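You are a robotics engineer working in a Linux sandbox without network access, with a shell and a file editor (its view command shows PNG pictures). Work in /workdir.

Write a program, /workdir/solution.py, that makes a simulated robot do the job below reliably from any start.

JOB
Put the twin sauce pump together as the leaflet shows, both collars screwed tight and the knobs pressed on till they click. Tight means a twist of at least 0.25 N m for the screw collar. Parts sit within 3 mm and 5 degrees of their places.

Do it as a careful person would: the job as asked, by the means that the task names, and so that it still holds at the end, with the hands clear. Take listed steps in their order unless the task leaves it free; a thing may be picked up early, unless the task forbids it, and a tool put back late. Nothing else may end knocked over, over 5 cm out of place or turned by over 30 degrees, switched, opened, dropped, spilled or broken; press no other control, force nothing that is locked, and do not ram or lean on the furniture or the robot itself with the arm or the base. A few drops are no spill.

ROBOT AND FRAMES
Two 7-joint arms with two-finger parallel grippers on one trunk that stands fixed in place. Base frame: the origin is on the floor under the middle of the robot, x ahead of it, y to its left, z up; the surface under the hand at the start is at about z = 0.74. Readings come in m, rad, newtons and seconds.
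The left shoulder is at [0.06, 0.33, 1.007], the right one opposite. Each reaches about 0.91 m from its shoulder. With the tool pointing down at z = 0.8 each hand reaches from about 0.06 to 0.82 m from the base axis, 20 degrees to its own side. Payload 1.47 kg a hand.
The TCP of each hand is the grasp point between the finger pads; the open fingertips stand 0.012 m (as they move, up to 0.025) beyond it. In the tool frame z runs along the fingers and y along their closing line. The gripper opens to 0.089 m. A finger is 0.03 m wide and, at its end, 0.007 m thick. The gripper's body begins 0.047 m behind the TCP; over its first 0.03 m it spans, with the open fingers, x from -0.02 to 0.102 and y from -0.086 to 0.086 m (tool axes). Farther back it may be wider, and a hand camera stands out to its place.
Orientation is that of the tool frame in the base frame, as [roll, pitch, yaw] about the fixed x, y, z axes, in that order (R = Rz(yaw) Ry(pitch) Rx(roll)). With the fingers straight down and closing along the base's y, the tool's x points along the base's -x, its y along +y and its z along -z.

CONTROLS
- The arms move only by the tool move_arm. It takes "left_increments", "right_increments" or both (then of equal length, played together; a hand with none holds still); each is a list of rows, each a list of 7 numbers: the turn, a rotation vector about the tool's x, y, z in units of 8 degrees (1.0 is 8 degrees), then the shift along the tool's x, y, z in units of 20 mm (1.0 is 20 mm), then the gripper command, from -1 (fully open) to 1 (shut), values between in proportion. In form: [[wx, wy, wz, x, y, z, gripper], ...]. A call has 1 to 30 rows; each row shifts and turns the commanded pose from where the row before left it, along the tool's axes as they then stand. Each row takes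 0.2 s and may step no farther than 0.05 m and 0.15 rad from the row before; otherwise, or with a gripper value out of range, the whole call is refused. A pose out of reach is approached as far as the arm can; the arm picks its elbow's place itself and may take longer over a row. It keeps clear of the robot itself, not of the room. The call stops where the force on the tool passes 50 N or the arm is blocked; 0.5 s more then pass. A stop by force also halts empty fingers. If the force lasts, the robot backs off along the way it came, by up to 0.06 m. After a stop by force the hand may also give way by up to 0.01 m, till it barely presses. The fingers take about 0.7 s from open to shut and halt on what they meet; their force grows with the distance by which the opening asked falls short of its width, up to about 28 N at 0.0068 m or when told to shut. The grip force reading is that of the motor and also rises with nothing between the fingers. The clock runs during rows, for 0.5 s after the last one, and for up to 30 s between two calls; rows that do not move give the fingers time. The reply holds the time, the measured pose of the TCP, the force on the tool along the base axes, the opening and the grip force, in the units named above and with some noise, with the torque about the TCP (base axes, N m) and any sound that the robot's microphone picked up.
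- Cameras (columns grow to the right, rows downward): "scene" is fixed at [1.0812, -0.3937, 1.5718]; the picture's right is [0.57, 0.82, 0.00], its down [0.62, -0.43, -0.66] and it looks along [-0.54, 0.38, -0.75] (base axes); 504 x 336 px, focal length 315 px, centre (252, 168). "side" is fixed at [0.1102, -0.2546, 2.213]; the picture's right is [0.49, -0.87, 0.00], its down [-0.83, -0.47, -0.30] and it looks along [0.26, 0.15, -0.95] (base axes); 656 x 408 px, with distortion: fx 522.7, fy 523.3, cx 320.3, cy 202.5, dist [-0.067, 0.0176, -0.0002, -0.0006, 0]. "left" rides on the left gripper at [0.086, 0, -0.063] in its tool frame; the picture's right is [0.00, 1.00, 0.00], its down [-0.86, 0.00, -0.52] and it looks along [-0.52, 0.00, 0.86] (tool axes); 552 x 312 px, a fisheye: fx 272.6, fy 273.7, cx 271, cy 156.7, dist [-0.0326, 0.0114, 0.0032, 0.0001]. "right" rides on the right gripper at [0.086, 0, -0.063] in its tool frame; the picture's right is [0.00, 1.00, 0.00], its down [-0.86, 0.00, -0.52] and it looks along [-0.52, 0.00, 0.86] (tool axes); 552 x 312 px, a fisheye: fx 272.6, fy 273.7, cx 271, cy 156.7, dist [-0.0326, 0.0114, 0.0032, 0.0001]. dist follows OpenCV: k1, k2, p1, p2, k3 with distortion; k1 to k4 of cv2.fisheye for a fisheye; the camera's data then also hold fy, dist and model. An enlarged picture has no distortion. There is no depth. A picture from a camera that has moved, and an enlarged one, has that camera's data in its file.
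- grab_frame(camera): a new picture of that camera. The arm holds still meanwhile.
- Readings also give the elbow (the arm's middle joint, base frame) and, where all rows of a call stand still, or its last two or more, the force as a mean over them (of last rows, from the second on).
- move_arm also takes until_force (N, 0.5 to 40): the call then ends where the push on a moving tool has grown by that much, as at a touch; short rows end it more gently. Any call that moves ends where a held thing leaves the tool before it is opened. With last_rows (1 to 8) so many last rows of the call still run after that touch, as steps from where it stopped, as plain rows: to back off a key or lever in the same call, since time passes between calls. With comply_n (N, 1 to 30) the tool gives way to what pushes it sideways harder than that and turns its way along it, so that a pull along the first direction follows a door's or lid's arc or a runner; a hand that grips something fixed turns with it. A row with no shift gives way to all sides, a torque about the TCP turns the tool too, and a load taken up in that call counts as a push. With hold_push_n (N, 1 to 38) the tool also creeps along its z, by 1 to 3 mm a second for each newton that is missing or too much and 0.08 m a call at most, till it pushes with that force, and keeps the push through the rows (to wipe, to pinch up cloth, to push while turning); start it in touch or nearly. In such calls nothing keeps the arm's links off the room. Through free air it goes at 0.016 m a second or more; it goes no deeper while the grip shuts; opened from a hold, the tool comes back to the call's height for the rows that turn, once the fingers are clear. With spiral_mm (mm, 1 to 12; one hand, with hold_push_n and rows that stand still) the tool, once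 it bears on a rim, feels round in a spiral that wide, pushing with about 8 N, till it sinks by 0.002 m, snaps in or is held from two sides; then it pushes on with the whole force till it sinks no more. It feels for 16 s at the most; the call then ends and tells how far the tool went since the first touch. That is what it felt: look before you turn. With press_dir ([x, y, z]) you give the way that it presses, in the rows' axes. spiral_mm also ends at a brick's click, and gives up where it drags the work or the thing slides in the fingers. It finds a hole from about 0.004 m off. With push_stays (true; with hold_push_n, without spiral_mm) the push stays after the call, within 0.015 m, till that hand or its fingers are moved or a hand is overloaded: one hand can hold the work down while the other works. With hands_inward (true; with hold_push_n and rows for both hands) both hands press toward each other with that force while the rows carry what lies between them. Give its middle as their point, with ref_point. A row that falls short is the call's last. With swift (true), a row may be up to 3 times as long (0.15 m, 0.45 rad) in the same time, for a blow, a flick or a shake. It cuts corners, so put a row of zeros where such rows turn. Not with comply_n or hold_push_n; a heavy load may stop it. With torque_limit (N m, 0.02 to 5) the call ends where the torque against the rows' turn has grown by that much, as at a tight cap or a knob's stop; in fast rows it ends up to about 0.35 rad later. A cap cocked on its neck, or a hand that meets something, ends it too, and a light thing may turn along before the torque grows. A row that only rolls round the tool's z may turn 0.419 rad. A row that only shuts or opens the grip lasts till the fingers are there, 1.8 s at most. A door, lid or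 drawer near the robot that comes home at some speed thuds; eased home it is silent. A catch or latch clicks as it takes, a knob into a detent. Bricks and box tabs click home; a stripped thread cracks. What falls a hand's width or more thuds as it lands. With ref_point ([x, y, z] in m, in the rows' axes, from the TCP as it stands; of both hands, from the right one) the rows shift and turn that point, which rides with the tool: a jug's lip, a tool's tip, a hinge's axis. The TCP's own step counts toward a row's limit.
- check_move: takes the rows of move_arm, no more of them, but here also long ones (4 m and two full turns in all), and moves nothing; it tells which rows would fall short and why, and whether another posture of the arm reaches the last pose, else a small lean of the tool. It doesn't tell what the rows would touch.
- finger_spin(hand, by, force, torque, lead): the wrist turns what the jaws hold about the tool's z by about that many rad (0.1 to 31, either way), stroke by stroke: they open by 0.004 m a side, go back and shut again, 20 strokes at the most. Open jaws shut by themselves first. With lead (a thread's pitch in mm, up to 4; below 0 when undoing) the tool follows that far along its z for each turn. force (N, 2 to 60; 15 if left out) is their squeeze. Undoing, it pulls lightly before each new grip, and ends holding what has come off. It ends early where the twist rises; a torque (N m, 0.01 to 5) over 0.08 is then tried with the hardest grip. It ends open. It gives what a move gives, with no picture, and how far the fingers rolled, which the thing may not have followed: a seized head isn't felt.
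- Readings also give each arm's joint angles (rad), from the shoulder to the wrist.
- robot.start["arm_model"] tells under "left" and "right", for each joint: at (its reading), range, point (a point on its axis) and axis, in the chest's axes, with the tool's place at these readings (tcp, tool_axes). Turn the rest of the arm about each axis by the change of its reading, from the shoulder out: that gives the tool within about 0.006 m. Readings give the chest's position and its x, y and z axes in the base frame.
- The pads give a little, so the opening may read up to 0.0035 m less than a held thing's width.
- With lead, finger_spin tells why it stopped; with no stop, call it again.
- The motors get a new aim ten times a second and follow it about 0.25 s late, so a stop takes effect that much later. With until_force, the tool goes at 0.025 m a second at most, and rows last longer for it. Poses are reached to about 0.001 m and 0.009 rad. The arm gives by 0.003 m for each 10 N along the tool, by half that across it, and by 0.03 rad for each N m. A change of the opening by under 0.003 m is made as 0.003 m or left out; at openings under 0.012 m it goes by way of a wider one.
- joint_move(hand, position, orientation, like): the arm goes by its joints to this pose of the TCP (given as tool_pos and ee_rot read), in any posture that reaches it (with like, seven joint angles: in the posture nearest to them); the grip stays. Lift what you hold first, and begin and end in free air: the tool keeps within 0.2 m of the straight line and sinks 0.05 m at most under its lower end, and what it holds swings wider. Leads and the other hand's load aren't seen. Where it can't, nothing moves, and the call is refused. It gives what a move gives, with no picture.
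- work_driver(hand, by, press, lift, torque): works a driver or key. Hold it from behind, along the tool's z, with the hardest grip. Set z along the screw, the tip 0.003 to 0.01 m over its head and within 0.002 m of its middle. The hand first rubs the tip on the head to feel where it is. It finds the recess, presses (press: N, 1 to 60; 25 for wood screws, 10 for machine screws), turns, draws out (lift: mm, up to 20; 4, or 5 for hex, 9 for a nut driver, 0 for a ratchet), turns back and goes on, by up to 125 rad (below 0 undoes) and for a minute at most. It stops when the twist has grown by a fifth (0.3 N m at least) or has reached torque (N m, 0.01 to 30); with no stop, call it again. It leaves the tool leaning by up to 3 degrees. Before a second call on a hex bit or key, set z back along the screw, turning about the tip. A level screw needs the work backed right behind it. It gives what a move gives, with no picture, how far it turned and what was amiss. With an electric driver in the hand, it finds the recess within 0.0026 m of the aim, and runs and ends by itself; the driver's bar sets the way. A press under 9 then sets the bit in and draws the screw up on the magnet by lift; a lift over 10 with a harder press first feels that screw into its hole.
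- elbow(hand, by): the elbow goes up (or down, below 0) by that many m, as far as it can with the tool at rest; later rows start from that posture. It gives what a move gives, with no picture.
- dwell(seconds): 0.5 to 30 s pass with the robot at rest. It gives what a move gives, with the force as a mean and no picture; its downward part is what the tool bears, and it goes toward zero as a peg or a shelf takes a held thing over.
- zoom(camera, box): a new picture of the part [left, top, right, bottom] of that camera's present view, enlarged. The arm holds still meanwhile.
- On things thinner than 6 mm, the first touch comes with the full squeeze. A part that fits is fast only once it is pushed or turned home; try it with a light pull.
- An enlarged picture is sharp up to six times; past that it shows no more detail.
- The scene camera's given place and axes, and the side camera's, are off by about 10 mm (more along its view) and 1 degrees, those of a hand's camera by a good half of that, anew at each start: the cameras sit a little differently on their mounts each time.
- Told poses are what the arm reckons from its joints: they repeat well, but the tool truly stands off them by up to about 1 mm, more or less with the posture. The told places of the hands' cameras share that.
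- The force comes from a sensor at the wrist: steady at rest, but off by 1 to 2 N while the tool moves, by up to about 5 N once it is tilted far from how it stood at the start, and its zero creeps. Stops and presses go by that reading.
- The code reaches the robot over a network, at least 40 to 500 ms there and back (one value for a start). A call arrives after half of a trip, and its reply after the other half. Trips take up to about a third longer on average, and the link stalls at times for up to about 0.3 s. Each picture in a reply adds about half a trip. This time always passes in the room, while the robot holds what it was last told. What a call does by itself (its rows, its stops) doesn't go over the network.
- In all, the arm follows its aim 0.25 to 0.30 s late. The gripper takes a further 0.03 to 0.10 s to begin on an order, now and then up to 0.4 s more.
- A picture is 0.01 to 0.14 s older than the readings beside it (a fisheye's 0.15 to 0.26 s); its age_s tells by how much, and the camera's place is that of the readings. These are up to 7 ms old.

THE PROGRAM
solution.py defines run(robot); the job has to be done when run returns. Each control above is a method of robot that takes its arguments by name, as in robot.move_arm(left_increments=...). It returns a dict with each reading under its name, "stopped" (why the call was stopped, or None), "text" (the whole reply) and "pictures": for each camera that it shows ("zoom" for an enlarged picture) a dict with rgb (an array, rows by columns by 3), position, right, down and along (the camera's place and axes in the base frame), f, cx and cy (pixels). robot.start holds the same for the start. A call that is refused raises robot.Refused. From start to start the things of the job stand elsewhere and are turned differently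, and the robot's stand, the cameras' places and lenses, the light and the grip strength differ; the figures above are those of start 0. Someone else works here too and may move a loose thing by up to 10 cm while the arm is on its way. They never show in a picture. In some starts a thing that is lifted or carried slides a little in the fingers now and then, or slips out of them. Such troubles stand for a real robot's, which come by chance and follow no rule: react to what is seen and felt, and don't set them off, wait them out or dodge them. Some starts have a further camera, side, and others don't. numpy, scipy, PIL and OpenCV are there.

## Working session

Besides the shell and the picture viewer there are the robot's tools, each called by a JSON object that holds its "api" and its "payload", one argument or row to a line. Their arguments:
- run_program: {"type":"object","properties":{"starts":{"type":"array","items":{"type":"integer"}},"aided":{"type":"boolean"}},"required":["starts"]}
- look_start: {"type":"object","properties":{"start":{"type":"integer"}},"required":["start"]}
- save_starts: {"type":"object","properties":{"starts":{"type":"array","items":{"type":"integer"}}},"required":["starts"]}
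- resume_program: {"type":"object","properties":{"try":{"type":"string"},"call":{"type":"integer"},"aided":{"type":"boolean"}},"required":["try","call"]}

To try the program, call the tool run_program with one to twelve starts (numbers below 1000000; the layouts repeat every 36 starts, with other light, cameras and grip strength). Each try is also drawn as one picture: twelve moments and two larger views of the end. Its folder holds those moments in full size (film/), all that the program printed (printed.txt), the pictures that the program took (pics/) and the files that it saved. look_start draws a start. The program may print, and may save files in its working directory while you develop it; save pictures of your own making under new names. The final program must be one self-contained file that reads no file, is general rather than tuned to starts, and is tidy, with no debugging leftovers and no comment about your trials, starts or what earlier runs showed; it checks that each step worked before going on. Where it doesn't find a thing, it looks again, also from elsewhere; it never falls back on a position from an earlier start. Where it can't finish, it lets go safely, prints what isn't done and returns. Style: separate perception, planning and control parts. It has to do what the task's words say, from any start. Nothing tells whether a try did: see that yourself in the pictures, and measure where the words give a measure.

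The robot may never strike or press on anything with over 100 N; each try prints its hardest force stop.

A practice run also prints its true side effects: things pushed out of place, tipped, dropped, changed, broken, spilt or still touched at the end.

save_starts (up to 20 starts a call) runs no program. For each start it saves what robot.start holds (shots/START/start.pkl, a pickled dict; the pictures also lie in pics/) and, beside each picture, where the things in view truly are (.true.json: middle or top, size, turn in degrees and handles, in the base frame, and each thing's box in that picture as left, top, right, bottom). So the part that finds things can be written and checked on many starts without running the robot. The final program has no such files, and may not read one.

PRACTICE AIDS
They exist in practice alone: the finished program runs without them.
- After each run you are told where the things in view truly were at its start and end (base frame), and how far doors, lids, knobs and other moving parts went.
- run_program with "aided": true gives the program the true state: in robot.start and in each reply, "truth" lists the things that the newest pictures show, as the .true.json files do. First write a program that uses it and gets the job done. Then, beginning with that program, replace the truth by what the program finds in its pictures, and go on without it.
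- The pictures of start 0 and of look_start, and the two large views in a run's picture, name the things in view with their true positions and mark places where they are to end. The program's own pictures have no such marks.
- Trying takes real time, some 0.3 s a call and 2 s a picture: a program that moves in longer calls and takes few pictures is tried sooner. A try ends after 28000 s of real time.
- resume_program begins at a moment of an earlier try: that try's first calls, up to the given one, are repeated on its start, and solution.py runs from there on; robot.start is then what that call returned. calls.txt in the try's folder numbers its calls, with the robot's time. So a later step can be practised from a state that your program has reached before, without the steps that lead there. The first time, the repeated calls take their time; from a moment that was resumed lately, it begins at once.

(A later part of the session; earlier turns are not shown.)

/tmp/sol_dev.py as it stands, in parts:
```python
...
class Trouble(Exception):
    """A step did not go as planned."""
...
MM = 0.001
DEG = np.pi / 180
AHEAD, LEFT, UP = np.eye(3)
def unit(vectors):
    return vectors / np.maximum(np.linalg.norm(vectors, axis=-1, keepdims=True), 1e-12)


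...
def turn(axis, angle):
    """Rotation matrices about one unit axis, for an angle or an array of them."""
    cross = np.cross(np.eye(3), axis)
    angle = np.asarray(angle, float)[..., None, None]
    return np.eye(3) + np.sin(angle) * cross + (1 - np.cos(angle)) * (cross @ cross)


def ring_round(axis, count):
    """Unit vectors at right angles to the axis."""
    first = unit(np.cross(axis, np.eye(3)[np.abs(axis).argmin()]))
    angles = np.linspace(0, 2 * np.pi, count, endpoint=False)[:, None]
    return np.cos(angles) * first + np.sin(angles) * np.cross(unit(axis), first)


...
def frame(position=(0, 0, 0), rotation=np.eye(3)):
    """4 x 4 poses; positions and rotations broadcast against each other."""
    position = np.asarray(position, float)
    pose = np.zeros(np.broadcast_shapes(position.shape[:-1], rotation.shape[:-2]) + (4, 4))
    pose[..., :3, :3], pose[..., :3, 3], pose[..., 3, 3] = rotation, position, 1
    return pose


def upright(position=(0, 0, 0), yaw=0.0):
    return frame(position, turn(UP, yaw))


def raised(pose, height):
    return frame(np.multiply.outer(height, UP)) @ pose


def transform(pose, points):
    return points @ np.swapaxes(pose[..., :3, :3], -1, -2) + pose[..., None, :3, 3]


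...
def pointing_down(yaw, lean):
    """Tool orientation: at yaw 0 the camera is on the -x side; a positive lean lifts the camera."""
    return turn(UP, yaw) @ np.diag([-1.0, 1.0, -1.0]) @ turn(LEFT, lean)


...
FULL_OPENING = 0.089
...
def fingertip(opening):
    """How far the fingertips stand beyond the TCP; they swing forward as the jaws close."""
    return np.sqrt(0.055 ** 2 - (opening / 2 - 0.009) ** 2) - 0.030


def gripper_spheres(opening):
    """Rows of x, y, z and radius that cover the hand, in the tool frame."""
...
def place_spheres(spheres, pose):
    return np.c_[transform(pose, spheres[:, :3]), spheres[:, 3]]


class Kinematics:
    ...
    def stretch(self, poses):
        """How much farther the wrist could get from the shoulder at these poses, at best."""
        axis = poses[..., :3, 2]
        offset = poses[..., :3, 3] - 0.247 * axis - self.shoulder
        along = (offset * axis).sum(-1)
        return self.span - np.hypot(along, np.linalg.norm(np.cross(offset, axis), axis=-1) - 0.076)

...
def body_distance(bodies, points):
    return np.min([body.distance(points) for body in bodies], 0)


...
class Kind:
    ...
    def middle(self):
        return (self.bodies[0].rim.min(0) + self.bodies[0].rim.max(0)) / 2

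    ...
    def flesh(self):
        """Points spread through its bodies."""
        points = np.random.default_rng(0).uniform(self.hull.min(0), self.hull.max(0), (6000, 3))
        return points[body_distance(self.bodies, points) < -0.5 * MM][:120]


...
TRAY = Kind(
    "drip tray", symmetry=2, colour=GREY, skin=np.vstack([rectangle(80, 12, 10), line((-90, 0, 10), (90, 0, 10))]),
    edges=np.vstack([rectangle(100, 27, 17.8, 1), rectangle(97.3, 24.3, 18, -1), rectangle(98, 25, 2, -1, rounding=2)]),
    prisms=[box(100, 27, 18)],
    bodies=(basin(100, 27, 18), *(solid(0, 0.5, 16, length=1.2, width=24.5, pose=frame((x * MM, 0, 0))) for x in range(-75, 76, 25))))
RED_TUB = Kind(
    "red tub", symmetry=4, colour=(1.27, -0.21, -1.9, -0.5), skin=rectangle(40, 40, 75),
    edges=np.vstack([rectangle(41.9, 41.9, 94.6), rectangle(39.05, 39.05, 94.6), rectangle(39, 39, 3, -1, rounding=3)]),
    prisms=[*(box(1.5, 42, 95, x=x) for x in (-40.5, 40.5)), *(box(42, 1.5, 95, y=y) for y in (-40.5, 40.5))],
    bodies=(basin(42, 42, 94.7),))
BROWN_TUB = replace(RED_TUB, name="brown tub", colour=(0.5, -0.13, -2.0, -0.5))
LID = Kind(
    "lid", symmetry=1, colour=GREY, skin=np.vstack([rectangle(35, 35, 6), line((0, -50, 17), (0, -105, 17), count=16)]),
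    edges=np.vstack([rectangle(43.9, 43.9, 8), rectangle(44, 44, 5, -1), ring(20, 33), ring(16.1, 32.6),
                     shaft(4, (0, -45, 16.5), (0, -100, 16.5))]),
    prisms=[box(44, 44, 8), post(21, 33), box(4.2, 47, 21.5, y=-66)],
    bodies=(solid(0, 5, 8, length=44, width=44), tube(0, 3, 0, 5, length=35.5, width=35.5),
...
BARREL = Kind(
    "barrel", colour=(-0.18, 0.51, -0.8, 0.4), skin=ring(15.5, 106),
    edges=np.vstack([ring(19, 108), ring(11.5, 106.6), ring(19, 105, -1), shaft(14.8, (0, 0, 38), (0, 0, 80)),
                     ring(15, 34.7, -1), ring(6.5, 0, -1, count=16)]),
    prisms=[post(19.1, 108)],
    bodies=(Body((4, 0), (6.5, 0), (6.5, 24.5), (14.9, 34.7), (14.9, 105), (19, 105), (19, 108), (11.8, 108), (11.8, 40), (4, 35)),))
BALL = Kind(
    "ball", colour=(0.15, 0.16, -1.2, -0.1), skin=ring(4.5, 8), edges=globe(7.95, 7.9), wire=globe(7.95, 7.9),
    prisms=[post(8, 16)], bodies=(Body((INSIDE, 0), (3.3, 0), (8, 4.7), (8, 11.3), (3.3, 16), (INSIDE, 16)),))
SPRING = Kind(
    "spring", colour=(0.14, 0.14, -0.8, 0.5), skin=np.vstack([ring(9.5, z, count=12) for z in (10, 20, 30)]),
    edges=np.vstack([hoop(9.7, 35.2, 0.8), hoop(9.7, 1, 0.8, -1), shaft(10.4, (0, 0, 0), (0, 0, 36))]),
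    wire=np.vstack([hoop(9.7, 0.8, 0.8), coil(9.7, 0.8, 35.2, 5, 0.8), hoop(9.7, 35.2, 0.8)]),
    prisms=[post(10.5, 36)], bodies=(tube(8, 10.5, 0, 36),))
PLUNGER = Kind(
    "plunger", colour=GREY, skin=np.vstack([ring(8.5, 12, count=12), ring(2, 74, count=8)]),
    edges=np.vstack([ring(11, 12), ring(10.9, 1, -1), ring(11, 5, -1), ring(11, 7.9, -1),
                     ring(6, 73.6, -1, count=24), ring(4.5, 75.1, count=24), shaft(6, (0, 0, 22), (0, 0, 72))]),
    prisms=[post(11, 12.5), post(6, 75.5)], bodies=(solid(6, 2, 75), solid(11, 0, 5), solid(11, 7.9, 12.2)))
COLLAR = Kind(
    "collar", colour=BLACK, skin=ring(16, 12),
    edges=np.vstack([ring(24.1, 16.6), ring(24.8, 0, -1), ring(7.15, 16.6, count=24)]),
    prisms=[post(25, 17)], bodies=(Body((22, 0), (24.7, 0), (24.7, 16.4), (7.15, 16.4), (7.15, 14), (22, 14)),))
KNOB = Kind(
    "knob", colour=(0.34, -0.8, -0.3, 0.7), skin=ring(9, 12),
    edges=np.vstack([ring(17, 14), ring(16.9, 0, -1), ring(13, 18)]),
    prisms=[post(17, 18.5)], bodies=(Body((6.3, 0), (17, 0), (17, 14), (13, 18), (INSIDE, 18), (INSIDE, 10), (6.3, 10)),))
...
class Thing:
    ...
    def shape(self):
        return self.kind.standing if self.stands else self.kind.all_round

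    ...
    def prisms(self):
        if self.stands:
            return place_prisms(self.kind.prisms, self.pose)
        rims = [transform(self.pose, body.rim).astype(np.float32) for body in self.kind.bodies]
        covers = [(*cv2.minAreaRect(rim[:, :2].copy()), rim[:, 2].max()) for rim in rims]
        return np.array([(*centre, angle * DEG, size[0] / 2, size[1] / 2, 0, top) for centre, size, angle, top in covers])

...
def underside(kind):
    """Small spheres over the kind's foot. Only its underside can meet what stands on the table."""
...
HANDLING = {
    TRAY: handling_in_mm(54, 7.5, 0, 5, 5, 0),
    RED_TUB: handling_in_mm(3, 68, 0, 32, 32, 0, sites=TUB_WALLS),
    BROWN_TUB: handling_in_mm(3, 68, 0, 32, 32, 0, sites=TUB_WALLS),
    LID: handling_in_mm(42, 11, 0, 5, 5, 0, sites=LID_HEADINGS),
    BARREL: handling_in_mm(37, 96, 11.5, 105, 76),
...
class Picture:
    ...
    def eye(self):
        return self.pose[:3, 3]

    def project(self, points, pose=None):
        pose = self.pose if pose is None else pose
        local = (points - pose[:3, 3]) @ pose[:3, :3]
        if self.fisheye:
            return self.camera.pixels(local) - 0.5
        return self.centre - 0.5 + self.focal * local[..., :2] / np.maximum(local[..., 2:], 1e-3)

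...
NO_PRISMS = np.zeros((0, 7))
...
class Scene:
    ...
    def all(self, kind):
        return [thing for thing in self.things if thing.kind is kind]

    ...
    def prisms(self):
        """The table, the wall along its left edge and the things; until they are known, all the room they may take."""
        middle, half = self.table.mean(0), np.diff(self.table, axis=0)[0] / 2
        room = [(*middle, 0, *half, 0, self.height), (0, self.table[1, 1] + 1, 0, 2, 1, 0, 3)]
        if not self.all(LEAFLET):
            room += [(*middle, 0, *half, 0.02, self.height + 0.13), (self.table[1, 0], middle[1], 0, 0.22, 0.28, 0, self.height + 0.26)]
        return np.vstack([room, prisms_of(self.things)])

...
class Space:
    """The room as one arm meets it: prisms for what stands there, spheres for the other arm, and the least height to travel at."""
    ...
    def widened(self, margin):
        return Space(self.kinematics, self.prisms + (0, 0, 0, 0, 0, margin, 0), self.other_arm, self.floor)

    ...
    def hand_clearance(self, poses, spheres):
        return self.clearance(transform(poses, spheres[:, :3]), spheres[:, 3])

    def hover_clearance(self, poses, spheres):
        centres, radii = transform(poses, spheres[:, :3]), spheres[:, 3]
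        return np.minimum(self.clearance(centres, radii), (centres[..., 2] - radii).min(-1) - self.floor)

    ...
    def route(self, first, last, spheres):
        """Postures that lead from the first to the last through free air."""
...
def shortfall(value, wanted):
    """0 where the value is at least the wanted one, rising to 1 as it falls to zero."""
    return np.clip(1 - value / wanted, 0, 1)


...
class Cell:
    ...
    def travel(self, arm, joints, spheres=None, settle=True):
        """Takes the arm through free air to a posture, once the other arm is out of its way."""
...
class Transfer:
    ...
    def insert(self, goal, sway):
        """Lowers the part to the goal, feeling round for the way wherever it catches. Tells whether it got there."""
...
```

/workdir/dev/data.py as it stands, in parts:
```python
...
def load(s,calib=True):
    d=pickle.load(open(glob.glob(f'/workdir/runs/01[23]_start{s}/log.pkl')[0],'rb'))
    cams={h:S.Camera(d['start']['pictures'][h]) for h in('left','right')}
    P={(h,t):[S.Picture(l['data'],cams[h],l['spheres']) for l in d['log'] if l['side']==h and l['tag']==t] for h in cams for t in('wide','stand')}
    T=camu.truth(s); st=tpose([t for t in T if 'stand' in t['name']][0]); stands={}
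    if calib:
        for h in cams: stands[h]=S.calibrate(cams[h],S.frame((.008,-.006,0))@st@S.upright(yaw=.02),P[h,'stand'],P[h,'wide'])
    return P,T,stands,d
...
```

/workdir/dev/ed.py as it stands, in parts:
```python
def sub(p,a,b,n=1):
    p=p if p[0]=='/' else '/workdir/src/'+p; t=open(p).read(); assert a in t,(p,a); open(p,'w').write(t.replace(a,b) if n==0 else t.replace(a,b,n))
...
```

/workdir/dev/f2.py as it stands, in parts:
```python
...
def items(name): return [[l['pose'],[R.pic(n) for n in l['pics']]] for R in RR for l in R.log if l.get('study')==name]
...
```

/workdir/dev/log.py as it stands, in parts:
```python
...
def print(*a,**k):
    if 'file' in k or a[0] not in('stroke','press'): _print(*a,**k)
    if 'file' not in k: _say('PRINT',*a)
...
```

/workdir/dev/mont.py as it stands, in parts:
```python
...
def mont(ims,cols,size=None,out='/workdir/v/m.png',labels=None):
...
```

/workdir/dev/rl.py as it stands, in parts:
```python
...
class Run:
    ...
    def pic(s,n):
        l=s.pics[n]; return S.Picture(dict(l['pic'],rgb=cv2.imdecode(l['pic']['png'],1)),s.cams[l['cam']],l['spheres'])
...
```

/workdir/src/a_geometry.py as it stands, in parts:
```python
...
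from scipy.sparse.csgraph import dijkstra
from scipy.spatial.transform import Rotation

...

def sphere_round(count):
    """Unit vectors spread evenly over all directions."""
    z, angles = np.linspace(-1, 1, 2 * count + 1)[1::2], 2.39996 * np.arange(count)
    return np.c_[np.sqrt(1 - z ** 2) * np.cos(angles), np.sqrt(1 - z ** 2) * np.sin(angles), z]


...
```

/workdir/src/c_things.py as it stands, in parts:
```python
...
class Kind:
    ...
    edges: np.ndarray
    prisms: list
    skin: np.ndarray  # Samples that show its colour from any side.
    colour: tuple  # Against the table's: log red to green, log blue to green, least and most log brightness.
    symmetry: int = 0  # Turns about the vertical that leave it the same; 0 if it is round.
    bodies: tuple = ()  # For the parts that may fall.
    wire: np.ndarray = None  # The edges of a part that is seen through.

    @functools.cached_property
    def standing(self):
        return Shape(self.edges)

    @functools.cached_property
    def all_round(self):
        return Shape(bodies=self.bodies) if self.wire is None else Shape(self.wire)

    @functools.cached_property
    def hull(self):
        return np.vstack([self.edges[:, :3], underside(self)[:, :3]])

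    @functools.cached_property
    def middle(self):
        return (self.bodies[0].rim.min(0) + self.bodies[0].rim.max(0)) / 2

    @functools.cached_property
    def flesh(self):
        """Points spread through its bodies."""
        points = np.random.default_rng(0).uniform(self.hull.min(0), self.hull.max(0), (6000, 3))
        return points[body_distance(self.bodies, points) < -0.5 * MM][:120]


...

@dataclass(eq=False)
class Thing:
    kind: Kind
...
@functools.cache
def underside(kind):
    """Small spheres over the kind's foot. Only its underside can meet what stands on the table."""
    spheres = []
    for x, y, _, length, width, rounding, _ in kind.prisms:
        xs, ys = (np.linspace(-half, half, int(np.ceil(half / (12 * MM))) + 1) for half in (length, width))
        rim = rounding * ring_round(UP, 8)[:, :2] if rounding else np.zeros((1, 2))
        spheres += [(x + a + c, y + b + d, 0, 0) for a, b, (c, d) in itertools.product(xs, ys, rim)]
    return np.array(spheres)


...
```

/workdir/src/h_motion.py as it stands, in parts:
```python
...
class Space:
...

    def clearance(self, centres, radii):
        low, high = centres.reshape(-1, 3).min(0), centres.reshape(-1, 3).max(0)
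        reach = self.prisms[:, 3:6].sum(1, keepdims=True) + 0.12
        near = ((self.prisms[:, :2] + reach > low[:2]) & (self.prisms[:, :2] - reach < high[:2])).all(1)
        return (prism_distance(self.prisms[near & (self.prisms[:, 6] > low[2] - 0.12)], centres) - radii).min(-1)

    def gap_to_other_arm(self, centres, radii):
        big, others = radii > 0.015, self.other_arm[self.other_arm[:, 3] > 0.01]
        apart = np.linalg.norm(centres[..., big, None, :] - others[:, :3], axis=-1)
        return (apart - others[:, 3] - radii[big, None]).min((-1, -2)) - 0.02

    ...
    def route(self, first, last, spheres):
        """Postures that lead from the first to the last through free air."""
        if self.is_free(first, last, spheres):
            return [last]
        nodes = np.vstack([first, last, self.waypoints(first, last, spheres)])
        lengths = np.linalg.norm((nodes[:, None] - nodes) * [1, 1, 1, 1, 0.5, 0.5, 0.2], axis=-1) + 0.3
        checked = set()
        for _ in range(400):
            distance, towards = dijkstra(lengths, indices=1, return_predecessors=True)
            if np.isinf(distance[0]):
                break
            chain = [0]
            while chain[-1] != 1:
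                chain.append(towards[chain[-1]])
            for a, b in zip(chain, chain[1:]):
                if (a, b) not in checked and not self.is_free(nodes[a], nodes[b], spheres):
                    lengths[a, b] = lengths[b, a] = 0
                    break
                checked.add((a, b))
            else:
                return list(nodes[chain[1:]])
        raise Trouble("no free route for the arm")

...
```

```bash
sleep 300; cat /tmp/h1a.txt /tmp/h1b.txt; ls /tmp/hunt | wc -l
```

```text
drip tray 116s 22_2:100 0.88p0.94 214/200 e4 t8 | 22_4:99 0.92p0.96 279/276 e5 t163 | 22_5:99 0.84p0.96 170/86 e1 t19
red tub 37s 22_2:123 0.84p0.83 71/57 e2 t90 | 22_4:121 0.90p0.82 109/79 e1 t90 | 22_5:124 0.74p0.88 46/20 e1 t1 | 22_7:120 0.90p0.64 92/25 e1 t115 | 22_8:121 0.89p0.88 180/125 e1 t0
brown tub 36s 22_2:147 0.90p0.75 99/80 e1 t115 | 22_4:145 0.79p0.85 115/78 e1 t0 | 22_5:147 0.84p0.85 111/69 e1 t1 | 22_7:144 0.80p0.84 54/4 e2 t90 | 22_8:145 0.74p0.81 13/-19 e3 t43
lid 62s 21_1:126 0.78p0.74 77/-80 e33 t151 | 21_1:152 0.80p0.89 136/-151 e32 t179 | 22_2:171 0.88p0.89 192/-139 e33 t0 | 22_2:195 0.88p0.89 171/-54 e33 t0 | 22_4:174 0.58p0.74 -69/-104 e78 t99 | 22_5:170 0.88p0.90 184/-150 e34 t1 | 22_5:195 0.90p0.78 196/99 e34 t0 | 22_7:168 0.79p0.90 119/-54 e34 t155 | 22_7:192 0.84p0.81 108/22 e34 t24 | 22_8:168 0.88p0.90 169/-145 e34 t1 | 22_8:193 0.82p0.91 128/-10 e33 t0 | 22_14:163 0.89p0.90 174/-66 e32 t0 | 22_14:187 0.80p0.83 81/-59 e32 t177
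ball 19s 21_1:224 0.79p0.62 23/55 e355 t0 | 21_1:249 0.79p0.90 10/38 e528 t0 | 21_11:271 0.80p0.90 20/58 e369 t0 | 21_11:294 0.68p0.91 0/-0 e1851 t0 | 22_2:266 0.60p0.51 -18/-7 e18 t0 | 22_2:290 0.62p0.84 -2/-6 e105 t0 | 22_4:248 0.77p0.79 4/-1 e152 t0 | 22_4:269 0.87p0.94 38/15 e1 t0 | 22_5:270 0.83p0.65 18/11 e127 t0 | 22_5:294 0.93p0.88 52/20 e1 t0 | 22_7:262 0.85p0.91 36/8 e1 t0 | 22_7:286 0.81p0.47 20/-6 e174 t0 | 22_8:267 0.91p0.88 47/51 e2 t0 | 22_8:290 0.88p0.96 36/40 e1 t0 | 22_14:258 0.76p0.89 14/0 e468 t0 | 22_14:284 0.97p0.85 52/38 e2 t0 | 22_13:264 0.72p0.56 0/-2 e218 t0 | 22_13:288 1.00p0.89 58/48 e2 t0 | 22_16:248 0.76p0.75 6/39 e513 t0 | 22_17:248 0.81p0.60 10/0 e224 t0 | 22_17:271 0.79p0.62 10/57 e358 t0 | 22_19:245 0.97p0.96 54/-0 e1 t0 | 22_19:268 0.93p0.96 41/15 e1 t0
barrel 29s 21_1:176 0.75p0.60 11/-7 e26 t28 | 21_1:200 0.91p0.82 91/18 e1 t0 | 21_11:249 0.89p0.94 96/-43 e1 t87 | 22_2:218 0.91p0.96 120/-84 e1 t86 | 22_2:242 0.87p0.96 98/-87 e1 t86 | 22_4:197 0.64p0.58 -41/-67 e12 t72 | 22_4:223 0.88p0.82 78/6 e1 t0 | 22_5:221 0.85p0.96 78/-111 e1 t87 | 22_5:246 0.64p0.95 -24/-48 e9 t77 | 22_7:216 0.86p0.96 87/-76 e1 t87 | 22_7:239 0.92p0.96 136/-104 e1 t87 | 22_8:216 0.87p0.96 75/-67 e2 t87 | 22_8:242 0.88p0.96 109/-83 e1 t86 | 22_14:211 0.89p0.90 82/-52 e2 t91 | 22_14:235 0.89p0.80 81/-5 e1 t0 | 22_13:215 0.89p0.96 103/-12 e2 t91 | 22_13:240 0.86p0.79 62/4 e3 t0 | 22_17:225 0.92p0.79 100/-8 e1 t0
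spring 22s 21_1:276 0.83p0.96 219/-263 e2 t0 | 21_1:300 0.74p0.86 57/-45 e3 t89 | 21_11:314 0.62p0.94 -122/-152 e149 t175 | 21_11:337 0.84p0.96 246/-71 e1 t1 | 22_2:314 0.67p0.82 -61/-102 e2 t112 | 22_2:340 0.77p0.74 80/-174 e12 t179 | 22_4:298 0.84p0.96 206/-50 e1 t179 | 22_5:316 0.76p0.96 40/-256 e1 t178 | 22_5:333 0.89p0.95 217/-104 e2 t176 | 22_7:310 0.71p0.78 33/0 e4 t71 | 22_7:333 0.74p0.96 19/0 e18 t122 | 22_8:310 0.79p0.96 79/-136 e2 t0 | 22_8:333 0.72p0.78 -1/-88 e5 t76 | 22_14:307 0.71p0.87 106/-99 e1 t95 | 22_14:330 0.68p0.86 -13/-238 e2 t99 | 22_13:312 0.85p0.96 222/-201 e1 t180 | 22_13:336 0.83p0.96 177/0 e3 t179 | 22_16:298 0.80p0.95 106/0 e3 t167 | 22_16:311 0.52p0.80 -198/-294 e109 t4 | 22_17:294 0.70p0.89 -20/-77 e3 t79 | 22_17:316 0.83p0.96 172/0 e1 t1 | 22_19:291 0.88p0.94 343/-103 e2 t4 | 22_19:315 0.83p0.84 222/-51 e1 t93
plunger 25s 21_1:336 0.66p0.83 -11/-11 e67 t69 | 21_11:362 0.76p0.92 30/-19 e2 t91 | 21_11:386 0.87p0.96 64/-2 e1 t94 | 22_2:364 0.88p0.95 61/-20 e1 t90 | 22_2:388 0.65p0.93 -10/-27 e155 t35 | 22_4:323 0.84p0.84 71/-13 e1 t0 | 22_4:347 0.59p0.88 -10/-24 e155 t148 | 22_5:356 0.81p0.90 49/-21 e1 t0 | 22_5:380 0.66p0.91 -8/-13 e120 t77 | 22_7:357 0.71p0.90 8/-33 e1 t96 | 22_7:380 0.63p0.55 -31/-13 e511 t16 | 22_8:357 0.62p0.84 -4/-5 e107 t14 | 22_8:381 0.79p0.82 40/-12 e1 t0 | 22_14:353 0.92p0.89 86/4 e1 t48 | 22_14:377 0.78p0.94 34/-41 e2 t95 | 22_13:360 0.71p0.95 -5/-24 e2 t104 | 22_13:384 0.82p0.95 53/-2 e3 t95 | 22_16:335 0.87p0.79 75/-13 e2 t0 | 22_16:358 0.85p0.93 57/-7 e1 t96 | 22_17:339 0.66p0.84 -2/-3 e683 t32 | 22_17:363 0.78p0.92 29/7 e2 t98 | 22_19:338 0.92p0.95 101/22 e1 t0 | 22_19:363 0.81p0.89 39/-4 e2 t94
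collar 21s 21_1:360 0.88p0.87 107/-7 e2 t179 | 21_1:385 0.85p0.93 61/-16 e503 t5 | 21_11:409 0.84p0.92 40/-45 e1 t4 | 21_11:433 0.88p0.90 72/-4 e479 t3 | 22_2:412 0.48p0.51 -28/-18 e51 t89 | 22_2:436 0.88p0.94 71/15 e348 t4 | 22_4:372 0.89p0.92 76/-39 e628 t3 | 22_4:396 0.90p0.90 133/1 e1 t179 | 22_5:405 0.87p0.95 76/-25 e725 t3 | 22_5:429 0.61p0.87 22/19 e44 t106 | 22_7:401 0.90p0.95 81/1 e0 t2 | 22_7:425 0.83p0.79 71/41 e408 t144 | 22_8:403 0.91p0.92 82/-9 e522 t3 | 22_8:427 0.86p0.94 59/-51 e2 t4 | 22_14:406 0.91p0.94 87/-47 e3 t4 | 22_13:408 0.96p0.96 110/6 e372 t5 | 22_13:433 0.92p0.96 85/16 e3 t28 | 22_16:382 0.85p0.94 62/-31 e632 t3 | 22_16:406 0.85p0.74 56/-7 e3 t112 | 22_17:386 0.88p0.95 75/-45 e1 t2 | 22_17:411 0.89p0.94 71/1 e452 t4 | 22_19:385 0.90p0.92 79/-10 e459 t3 | 22_19:410 0.92p0.96 93/25 e1 t20
knob 17s 21_1:405 0.79p0.90 14/10 e3 t23 | 21_1:426 0.89p0.95 37/12 e334 t6 | 21_11:453 0.88p0.96 37/2 e511 t2 | 21_11:477 0.93p0.95 49/16 e1 t6 | 022_2:460 knob none | 22_2:476 0.53p0.50 -23/-11 e783 t30 | 22_4:420 0.65p0.71 -11/-11 e428 t90 | 22_4:441 0.74p0.62 10/6 e7 t60 | 22_5:453 0.75p0.87 7/-15 e525 t88 | 22_5:476 0.69p0.48 3/15 e2 t42 | 22_7:449 0.88p0.89 61/23 e0 t177 | 22_7:473 0.94p0.93 81/48 e596 t179 | 22_8:451 0.93p0.93 73/14 e678 t179 | 22_8:475 0.93p0.93 74/36 e1 t179 | 22_14:430 0.83p0.87 38/24 e540 t179 | 22_14:455 0.87p0.96 35/7 e2 t4 | 22_13:462 0.94p0.73 58/34 e401 t139 | 22_16:430 0.83p0.91 38/16 e405 t175 | 22_16:453 0.94p0.96 48/18 e1 t0 | 22_17:435 0.94p0.92 79/15 e572 t179 | 22_17:460 0.89p0.96 36/14 e1 t9 | 22_19:434 0.87p0.96 49/3 e741 t90 | 22_19:458 0.86p0.96 33/17 e1 t8
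159
```

```bash
cd /workdir/dev; export OMP_NUM_THREADS=1 OPENBLAS_NUM_THREADS=1; python3 h2.py "knob|collar|spring" 125 12 "(1,)"
```

```text
(no output)
```

View /workdir/v/m.png

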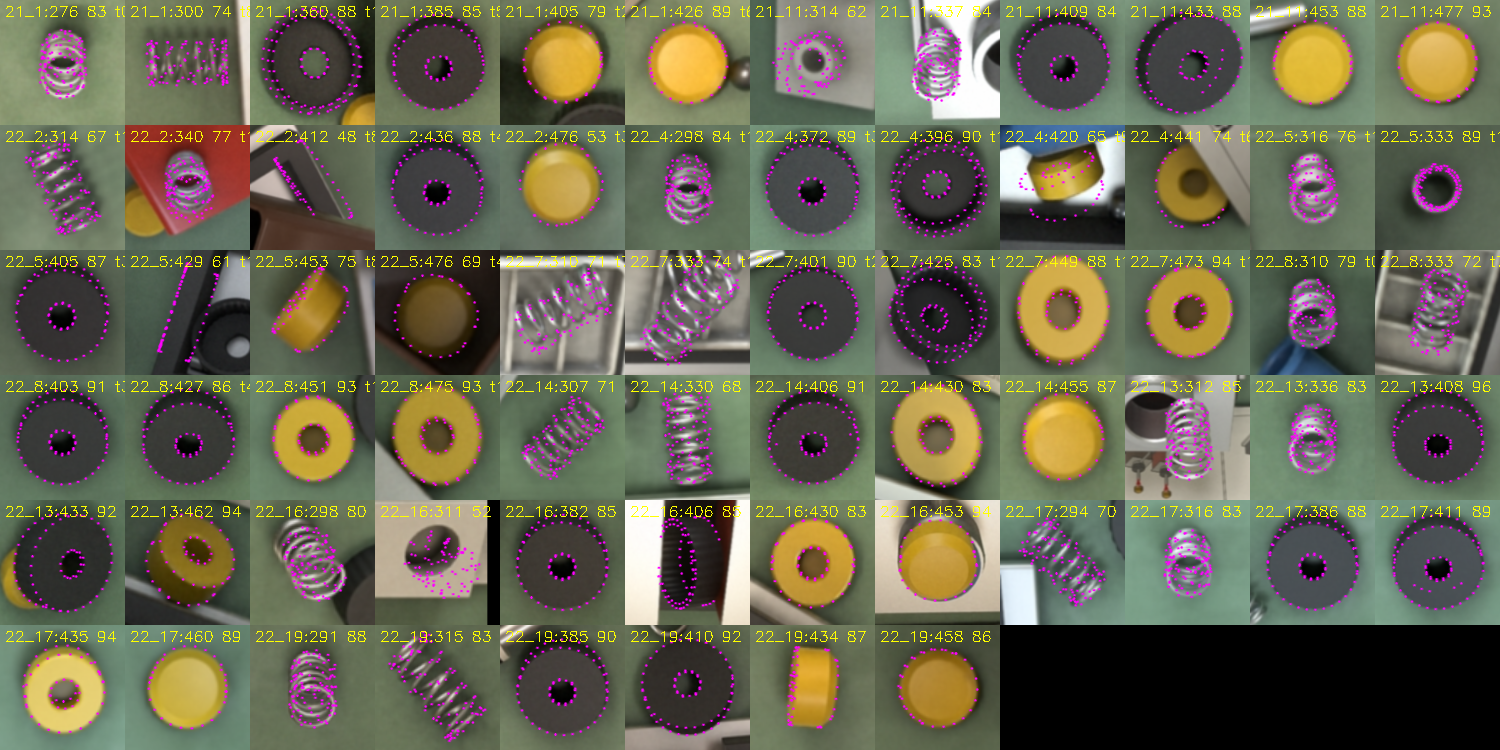

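```bash
cd /workdir/dev; export OMP_NUM_THREADS=1 OPENBLAS_NUM_THREADS=1; cat > h4.py <<'EOF'
from h1 import *
ims=[]
for name,n in(('021_1',300),('022_14',307),('022_19',315),('022_17',294)):
    r=pickle.load(open(f'/tmp/hunt/{name}_{n}.pkl','rb')); R=Run(name.replace('_','_start')); d=[d for d in R.log if 'drop' in d and d['n']==n][0]
    pose=r['res'][0][1]; c=S.transform(pose,S.SPRING.middle[None])[0]; P=[R.pic(m) for m in d['pics']]
    P.sort(key=lambda p:abs(S.unit(p.eye-c)@pose[:3,2])); p=P[0]; raw=cv2.imdecode(R.pics[d['pics'][[R.pic(m).eye[0] for m in d['pics']].index(p.eye[0])]]['pic']['png'],1)
    u=p.project(np.array([c,c+.01*pose[:3,2]])); a=np.degrees(np.arctan2(*(u[1]-u[0])[::-1])); k=8*np.linalg.norm(p.eye-c)/p.focal*1000
    M=cv2.getRotationMatrix2D(tuple(map(float,u[0])),a,k); M[:,2]+=np.array([190,120])-u[0]
    ims.append(cv2.warpAffine(raw,M,(380,240),flags=cv2.INTER_CUBIC)); print(raw.shape,k)
mont(ims,4,(380,240))
EOF
python3 h4.py
```

```text
(552, 552, 3) 5.491612685750086
(552, 552, 3) 5.568913645194703
(552, 552, 3) 5.388419783691129
(552, 552, 3) 5.535688677343909
```

View /workdir/v/m.png

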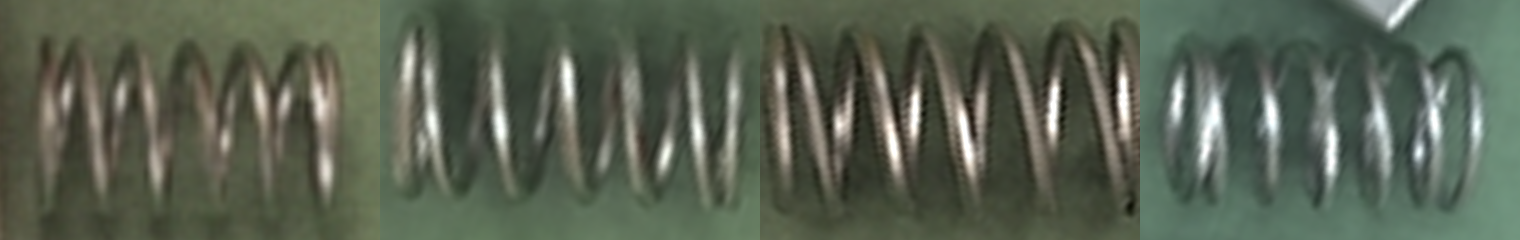

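```bash
cd /workdir; cp -r src /workdir/dev/src_before_rescue; cat dev/ed.py; cat > src/i_grasp.py <<'EOF'
# ======================================================================================
# Planning: grasps
# ======================================================================================

LEANS = np.array([0, 10, 20, 30, 40, -10, -20]) * DEG
HEADING_STEP = 10 * DEG
LONGEST_STROKE = 150 * DEG
FINGER_GAPS = np.array([9, 4.5]) * MM
ROOM_COSTS = ((1.2 * MM, np.inf), (3.5 * MM, 2.0), (7 * MM, 0.6))  # The cost of having less room beside the fingers.
LIFTS = np.array([0.05, 0.07, 0.09, 0.11, 0.135, 0.16, 0.2, 0.24])
WAY_IN = 50 * MM


@dataclass(frozen=True, eq=False)
class Hold:
    """One way to have a part between the pads, told in the part's frame."""
    kind: Kind
    tool: np.ndarray
    way: np.ndarray  # The direction from which the hand comes.
    width: float
    cost: float

    def spheres(self, opening):
        """Spheres that cover the hand and the part, in the tool frame."""
        return np.vstack([gripper_spheres(opening), place_spheres(self.kind.husk, np.linalg.inv(self.tool))])


@dataclass
class Approach:
    """The way to a pose of the hand: from a hover posture to a ready pose, and from there straight in."""
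    hold: Hold
    hand: np.ndarray
    way: np.ndarray
    hover: np.ndarray
    opening: float
    cost: float
    lift: float = 0.0  # Lifted by this much, hand and part are clear to travel.
    stroke: float = 0.0  # How far the hand is free to turn clockwise.

    @property
    def ready(self):
        return frame(WAY_IN * self.way) @ self.hand

    @property
    def part(self):
        return self.hand @ np.linalg.inv(self.hold.tool)

    def moved(self, motion):
        return replace(self, hand=motion @ self.hand, way=motion[:3, :3] @ self.way)


@dataclass
class Leg:
    """Where one arm takes a part, and where it brings it."""
    side: str
    pick: Approach
    place: Approach

    @property
    def cost(self):
        return self.pick.hold.cost + self.pick.cost + self.place.cost


@dataclass
class Plan:
    thing: Thing
    seat: Seat
    legs: list

    @property
    def cost(self):
        return sum(leg.cost for leg in self.legs)


@functools.cache
def fitting_holds(kind):
    """The holds in which a part can be fitted. A leaning hand takes it near the pads' low corner."""
    handling, holds = HANDLING[kind], []
    for (x, y, heading), lean in itertools.product(handling.sites, LEANS):
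        aside = np.clip(30 * MM * np.sin(lean), -7 * MM, 7 * MM)
        height = handling.lowest + (15 * MM - abs(aside)) * abs(np.sin(lean))
        rotation = pointing_down(heading, lean)
        tool = frame((x, y, height) - rotation @ (-aside, 0, fingertip(handling.width)), rotation)
        cost = (lean / 0.6) ** 2 * (1 if lean > 0 else 5) + 0.3 * (x != 0) + 0.4 * (kind is LID) * abs(np.cos(heading))
        holds.append(Hold(kind, tool, UP, handling.width, cost))
    return holds


def like_turns(kind):
    """The turns that leave a part the same, clockwise."""
    return upright(yaw=-np.arange(0, 2 * np.pi - 0.01, 2 * np.pi / kind.symmetry if kind.symmetry else HEADING_STEP))


def openings(width):
    return np.minimum(width + 2 * FINGER_GAPS, FULL_OPENING)


def finger_room(space, hands, width):
    """The cost of the room that the fingers have at each pose, and their best opening for going in or coming out."""
    costs = np.zeros((len(FINGER_GAPS), len(hands)))
    for cost, opening in zip(costs, openings(width)):
        spheres = gripper_spheres(opening)
        for margin, price in ROOM_COSTS:
            cost[(cost == 0) & (space.widened(margin).hand_clearance(hands, spheres) < 0)] = price
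    costs[1] += 0.05
    return costs.min(0), openings(width)[costs.argmin(0)]


def slant_cost(space, own, hands, ways, width):
    """The cost of going in at a slant; the space lacks the part's own prisms."""
    spheres = gripper_spheres(openings(width)[1])
    gap = np.minimum.reduce([space.hand_clearance(hands, np.vstack([spheres, gripper_spheres(width)])),
                             space.hand_clearance(frame(WAY_IN / 2 * ways) @ hands, spheres),
                             space.including(own).hand_clearance(frame(WAY_IN * ways) @ hands, spheres)])
    return np.where(gap > 1.5 * MM, shortfall(gap, 4 * MM) + (1 + hands[:, 2, 2]) + 2 * np.abs(hands[:, 2, 1]), np.inf)


def free_strokes(usable):
    """For each heading in each row: how far the hand can turn on clockwise through usable headings."""
    ahead = np.array([np.roll(usable, -k, axis=1) for k in range(round(LONGEST_STROKE / HEADING_STEP) + 1)])
    return (np.cumprod(ahead, axis=0).sum(0) - 1) * HEADING_STEP


def approaches(space, pose, holds, fitting=False, own=NO_PRISMS):
    """For each hold that allows one, the best approach to a part at the pose. Given its own prisms, it may lie anyhow."""
    kind, handling = holds[0].kind, HANDLING[holds[0].kind]
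    parts = pose @ like_turns(kind)
    hands = np.concatenate([parts @ hold.tool for hold in holds])
    ways = np.concatenate([parts[:, :3, :3] @ hold.way for hold in holds])
    hold_of, widths = (np.repeat(values, len(parts)) for values in (range(len(holds)), [hold.width for hold in holds]))
    opening, lift, stroke = np.zeros((3, len(hands)))
    cost = np.where((space.kinematics.stretch(hands) > 0) & (hands[:, 2, 2] < -0.2) & (np.abs(hands[:, 2, 1]) < 0.75), 0, np.inf)
    for width in np.unique(widths[np.isfinite(cost)]):
        usable = np.isfinite(cost) & (widths == width)
        cost[usable], opening[usable] = finger_room(space, hands[usable], width)
        if len(own):
            cost[usable] += slant_cost(space, own, hands[usable], ways[usable], width)
    tops = np.stack([frame(WAY_IN * ways * (1, 1, 0)) @ hands, hands] if len(own) else [hands], 1)
    least_lift = handling.entry - handling.release + 40 * MM if fitting else 0
    for i in np.unique(hold_of[np.isfinite(cost)]):
        usable = np.flatnonzero(np.isfinite(cost) & (hold_of == i))
        gaps = space.including(own).hover_clearance(raised(tops[usable][:, :, None], LIFTS), holds[i].spheres(opening[usable].max()))
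        clear = (gaps.min(1) > 22 * MM) & (LIFTS >= least_lift)
        lift[usable] = LIFTS[clear.argmax(1)]
        cost[usable[~clear.any(1)]] = np.inf
    usable, hovers = np.flatnonzero(np.isfinite(cost)), np.zeros((len(hands), 7))
    if len(usable):
        joints, posture_cost = space.postures(np.concatenate([raised(tops[usable], lift[usable, None]), hands[usable, None]], 1))
        hovers[usable], cost[usable] = joints[:, 0], cost[usable] + posture_cost
    if fitting and kind is COLLAR:
        stroke = free_strokes(cost.reshape(len(holds), -1) < 2.5).ravel()
        cost += np.where(stroke > 25 * DEG, 3 * shortfall(stroke, LONGEST_STROKE), np.inf)
    best = cost.reshape(len(holds), -1).argmin(1) + len(parts) * np.arange(len(holds))
    return {hold: Approach(hold, hands[i], ways[i], hovers[i], opening[i], cost[i], lift[i], stroke[i])
            for hold, i in zip(holds, best) if np.isfinite(cost[i])}


def ways_to_fit(space, seat):
    return approaches(space, raised(seat.pose, HANDLING[seat.kind].release), fitting_holds(seat.kind), fitting=True)


def way_to_set_down(space, hold, spots):
    """An approach to the first of the spots that allows one, or None."""
    found = (approaches(space, upright(spot, yaw), [hold]) for spot in spots for yaw in np.arange(4) * 90 * DEG)
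    return next((approach[hold] for approach in found if approach), None)


def direct_plan(spaces, things, seats):
    """The plan for one arm that is cheapest together with the best one that it leaves for the other seat; or None."""
    holds, best = fitting_holds(things[0].kind), {}
    for side, space in spaces.items():
        picks = {thing: approaches(space, thing.pose, holds, own=NO_PRISMS if thing.stands else thing.prisms) for thing in things}
        places = {seat: ways_to_fit(space, seat) for seat in seats if any(picks.values())}
        for thing, seat, hold in itertools.product(things, places, holds):
            if hold in picks[thing] and hold in places[seat]:
                plan = Plan(thing, seat, [Leg(side, picks[thing][hold], places[seat][hold])])
                best[thing, seat] = min(plan, best.get((thing, seat), plan), key=lambda p: p.cost)

    def total(plan):
        rest = [other.cost for other in best.values() if other.thing is not plan.thing and other.seat is not plan.seat]
        return 1.01 * plan.cost + min(rest, default=100)
    return min(best.values(), key=total, default=None)


EOF
cat > src/j_relay.py <<'EOF'
# ======================================================================================
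# Planning: one hand takes a part up as it lies and hands it to the other
# ======================================================================================

PAD_PLACES = np.array(list(itertools.product((0, -10, 10), (12, 4, 22)))) * MM  # Aside of the pad's middle, and back from its tip.
MEETING_PLACES = np.array(list(itertools.product((0.34, 0.44), (0,), (1.03, 1.13))))
STAND_OFF = 90 * MM
HAND_GAP = 2.5 * MM


@functools.cache
def pinches(kind):
    """Holds from all sides, in which the hand meets the part with its pads alone."""
    holds = []
    for site, closing, width in PINCHES[kind]:
        site, width = np.multiply(site, MM), width * MM
        shut, coming = gripper_spheres(width), swept(gripper_spheres(openings(width)[1]), -UP)
        sides = (closing, -closing) if kind.symmetry else (closing,)
        for along, across, (aside, depth) in itertools.product(ring_round(closing, 24), sides, PAD_PLACES):
            rotation = np.c_[np.cross(across, along), across, along]
            tool = frame(site - rotation @ (aside, 0, fingertip(width) - depth), rotation)
            if all((body_distance(kind.bodies, transform(tool, spheres[:, :3])) - spheres[:, 3]).min() > gap
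                   for spheres, gap in ((shut, -1.2 * MM), (coming, 1 * MM))):
                cost = (abs(aside) + abs(depth - 12 * MM)) / 0.03 + np.linalg.norm(site - kind.middle) / 0.1
                holds.append(Hold(kind, tool, -along, width, cost))
    return holds


def swept(spheres, way):
    return np.vstack([spheres + (*(back * way), 0) for back in (0, 12 * MM, 30 * MM)])


def best_turn(pinch, hold):
    """The turn about the part that keeps a hand in the hold farthest from one in the pinch, and the gap between them."""
    giver, taker = (np.vstack([place_spheres(gripper_spheres(each.width), each.tool),
                               swept(place_spheres(gripper_spheres(openings(each.width)[1]), each.tool), each.way)])
                    for each in (pinch, hold))
    turns = like_turns(hold.kind)
    gaps = [(cdist(giver[:, :3], transform(spin, taker[:, :3])) - giver[:, 3:] - taker[:, 3]).min() for spin in turns]
    return turns[np.argmax(gaps)], max(gaps)


def meeting(spaces, pick, place, spin):
    """Legs for the giving and the taking arm that meet in the air before the robot, or None."""
    (giver, giver_space), (taker, taker_space) = spaces
    tools, ways = (pick.hold.tool, spin @ place.hold.tool), (pick.hold.way, place.hold.way)
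    facing = axes_round(-giver_space.kinematics.outward * LEFT) @ axes_round(tools[0][:3, 2] - tools[1][:3, 2]).T
    rotations = turn(UP, np.array([[0], [-25], [25]]) * DEG) @ turn(LEFT, np.arange(10, 360, 30) * DEG) @ facing
    parts = frame(MEETING_PLACES[:, None, None], rotations).reshape(-1, 4, 4) @ frame(-(tools[0] + tools[1])[:3, 3] / 2)
    postures, cost = [], 0
    for space, approach, tool, way in zip((giver_space, taker_space), (pick, place), tools, ways):
        paths = parts[:, None] @ frame(np.outer((STAND_OFF, 0), way)) @ tool
        joints, price = space.postures(paths)
        price[space.hover_clearance(paths, approach.hold.spheres(FULL_OPENING)).min(1) < 30 * MM] = np.inf
        postures.append(joints)
        cost += price + 0.15 * np.linalg.norm(joints[:, 1] - approach.hover, axis=1)
    for i in np.argsort(cost)[:min(4, np.isfinite(cost).sum())]:
        if (giver_space.route(pick.hover, postures[0][i, 1], pick.hold.spheres(pick.hold.width))
                and taker_space.route(postures[1][i, 1], place.hover, place.hold.spheres(place.hold.width))):
            offer, take = (Approach(hold, parts[i] @ tool, parts[i, :3, :3] @ way, hover, openings(hold.width)[1], 0.0)
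                           for hold, tool, way, hover in zip((pick.hold, place.hold), tools, ways, (postures[0][i, 1], postures[1][i, 0])))
            return [Leg(giver, pick, offer), Leg(taker, take, place)]
    return None


def relay_plan(spaces, thing, seats):
    """A plan with a hand-over, for a part that no arm can both take up and fit; or None."""
    options = []
    for giver, taker in itertools.permutations(spaces):
        picks = approaches(spaces[giver], thing.pose, pinches(thing.kind), own=thing.prisms).values()
        places = [(seat, place) for seat in seats if picks for place in ways_to_fit(spaces[taker], seat).values()]
        places.sort(key=lambda pair: pair[1].hold.cost + pair[1].cost)
        options += [(pick.hold.cost + pick.cost + place.hold.cost + place.cost, (giver, taker), seat, pick, place)
                    for pick in picks for seat, place in places[:5]]
    roomy = []
    for cost, sides, seat, pick, place in sorted(options, key=lambda option: option[0])[:800]:
        spin, gap = best_turn(pick.hold, place.hold)
        if gap > HAND_GAP:
            roomy.append((cost + 3 * shortfall(gap, 10 * MM), sides, seat, pick, place, spin))
        if len(roomy) == 60:
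            break
    for _, sides, seat, *ends in sorted(roomy, key=lambda option: option[0])[:12]:
        if legs := meeting([(side, spaces[side]) for side in sides], *ends):
            return Plan(thing, seat, legs)
    return None


def make_plan(spaces_without, things, seats):
    """A plan that brings one of the things to one of the seats, or None."""
    plan = direct_plan(spaces_without(things[0] if len(things) == 1 else None), things, seats)
    for thing in things:
        plan = plan or relay_plan(spaces_without(thing), thing, seats)
    return plan


EOF
cd dev; cat > /tmp/e1.py <<'EOF'
from ed import *
sub('a_geometry','from scipy.spatial.transform','from scipy.spatial import ConvexHull\nfrom scipy.spatial.distance import cdist\nfrom scipy.spatial.transform')
sub('a_geometry','def sphere_round','''def axes_round(axis):
    """A rotation whose z lies along the axis."""
    return np.c_[ring_round(axis, 4)[:2].T, unit(axis)]


def sphere_round''')
sub('c_things','''    @functools.cached_property
    def middle(self):''','''    @functools.cached_property
    def husk(self):
        """Points over its outside, as spheres without size."""
        return np.vstack([underside(self), np.c_[self.rim, 0 * self.rim[:, 0]][::len(self.rim) // 40 + 1]])

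    @functools.cached_property
    def rim(self):
        return np.vstack([body.rim for body in self.bodies])

    @functools.cached_property
    def steady_sides(self):
        """The directions that may point down while it lies on a level top."""
        planes = ConvexHull(self.rim - self.flesh.mean(0)).equations
        feet = -planes[:, :3] * planes[:, 3:]
        return planes[(feet @ planes[:, :3].T + planes[:, 3]).max(1) < 0.02 * MM, :3]

    @functools.cached_property
    def middle(self):''')
sub('c_things','@functools.cache\ndef underside','def underside')
sub('c_things','Small spheres over the kind\'s foot. Only its underside can meet what stands on the table.','Points over the kind\'s foot, as spheres without size.')
sub('c_things','''@dataclass(eq=False)
class Seat:''','''# Where a part that has fallen can be taken: the middle between the pads, their closing line and the width.
TUB_PINCHES = (((0, 0, 35), LEFT, 84), ((0, 40.5, 86), LEFT, 3))
PINCHES = {
    TRAY: (((38, 0, 9), LEFT, 54), ((38, 18, 9), UP, 18), ((38, -18, 9), UP, 18)),
    RED_TUB: TUB_PINCHES,
    BROWN_TUB: TUB_PINCHES,
    LID: (((0, -68, 16.5), AHEAD, 8), ((0, -90, 16.5), AHEAD, 8), ((0, -68, 16.5), UP, 8),
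          ((34, 0, 4), UP, 8), ((-34, 0, 4), UP, 8), ((0, 34, 4), UP, 8)),
    BARREL: (((0, 0, 58), LEFT, 29.6),),
    BALL: (((0, 0, 8), LEFT, 16),),
    SPRING: (((0, 0, 7), LEFT, 21),),
    PLUNGER: (((0, 0, 29), LEFT, 11.7), ((0, 0, 6), LEFT, 22)),
    COLLAR: (((0, 0, 8), LEFT, 50),),
    KNOB: (((0, 0, 7), LEFT, 33.8),),
}


@dataclass(eq=False)
class Seat:''')
sub('h_motion','''    def clearance(self''','''    def including(self, prisms):
        return Space(self.kinematics, np.vstack([self.prisms, prisms]), self.other_arm, self.floor)

    def clearance(self''')
sub('h_motion','''        big, others = radii > 0.015, self.other_arm[self.other_arm[:, 3] > 0.01]
        apart = np.linalg.norm(centres[..., big, None, :] - others[:, :3], axis=-1)
        return (apart - others[:, 3] - radii[big, None]).min((-1, -2)) - 0.02''','''        others = self.other_arm[self.other_arm[:, 3] > 0.01]
        apart = (cdist(centres.reshape(-1, 3), others[:, :3]) - others[:, 3]).min(1)
        return (apart.reshape(centres.shape[:-1]) - radii).min(-1) - 0.02''')
sub('h_motion','through free air."""','through free air, or None."""')
sub('h_motion','        raise Trouble("no free route for the arm")','        return None')
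EOF
python3 - <<'EOF'
import sys; sys.path.insert(0,'/workdir/dev'); exec(open('/tmp/e1.py').read())
EOF
cat t9.py
```

```text
def sub(p,a,b,n=1):
    p=p if p[0]=='/' else '/workdir/src/'+p; t=open(p).read(); assert a in t,(p,a); open(p,'w').write(t.replace(a,b) if n==0 else t.replace(a,b,n))
def between(p,a,b,new):
    p=p if p[0]=='/' else '/workdir/src/'+p; t=open(p).read(); i=t.index(a); j=t.index(b,i) if b else len(t); open(p,'w').write(t[:i]+new+t[j:])
from data import *
import time,sys
KINDS={k.name:k for k in vars(S).values() if isinstance(k,S.Kind)}
SC=pickle.load(open('scenes.pkl','rb'))
def parked(K,o):
    P=S.frame((.30,.27 if o>0 else -.36,1.18),S.pointing_down(o*np.array([120])*S.DEG,0)); q,ok=K.inverse(P,0.); q=q[0]
    return np.vstack([np.column_stack(K.link_spheres(q)),S.place_spheres(S.gripper_spheres(.089),P[0])])
for s in eval(sys.argv[1]) if len(sys.argv)>1 else STARTS:
    T,L=SC[s]; things=[S.Thing(KINDS[n],p) for n,p in L]; st=camu.start(s)
    tr=camu.truth(s)
    things=[t for t in things if t.kind not in (S.BALL,S.SPRING)]+[S.Thing(getattr(S,KN[t['name']]),true_pose(t)) for t in tr if t['name'] in('valve ball','spring')]
    K={h:S.Kinematics(st,h) for h in('left','right')}; other={'left':parked(K['right'],-1),'right':parked(K['left'],1)}
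    mid=T.mean(0); half=(T[1]-T[0])/2; room=np.array([[*mid,0,*half,0,.74],[.5,T[1,1]+1,0,2,1,0,3]]); t0=time.time(); txt=''
    for step in S.leaflet_steps(things[0]):
        while any(x.thing is None for x in step):
            kind=[x for x in step if x.thing is None][0].kind; seats=[x for x in step if x.thing is None and x.kind is kind]
            loose=[t for t in things if t.kind is kind and not t.assembled]
            sp={h:S.Space(K[h],np.vstack([room,S.prisms_of(things)]),other[h],.74+max(p[6] for t in things if not t.assembled and t.kind is not S.LEAFLET and t.kind is not S.STAND for p in t.kind.prisms)) for h in K}
            o=S.plans(sp,loose,seats) if loose else []
            if not o:
                txt+=f' !!{kind.name}({len(loose)})'; th=loose[0] if loose else S.Thing(kind,np.eye(4)); seat=seats[0]
            else:
                p=S.next_plan(o); th,seat=p.thing,p.seat; lean=np.degrees(np.arcsin(p.hold[:3,0]@S.UP))
                if p.cost>1.5 or kind is S.COLLAR: txt+=f" {kind.name[:4]}:{p.side[0]}{lean:.0f}/{p.pick.cost:.1f}/{p.place.cost:.1f}"+(f"s{np.degrees(p.place.stroke):.0f}" if kind is S.COLLAR else '')
            th.pose=seat.pose; th.assembled=True; seat.thing=th
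    print(s,round(time.time()-t0),txt,flush=True)Traceback (most recent call last):
  File "<stdin>", line 1, in <module>
  File "<string>", line 2, in <module>
  File "/workdir/dev/ed.py", line 2, in sub
    p=p if p[0]=='/' else '/workdir/src/'+p; t=open(p).read(); assert a in t,(p,a); open(p,'w').write(t.replace(a,b) if n==0 else t.replace(a,b,n))
                                               ~~~~^^^
FileNotFoundError: [Errno 2] No such file or directory: '/workdir/src/a_geometry'
```

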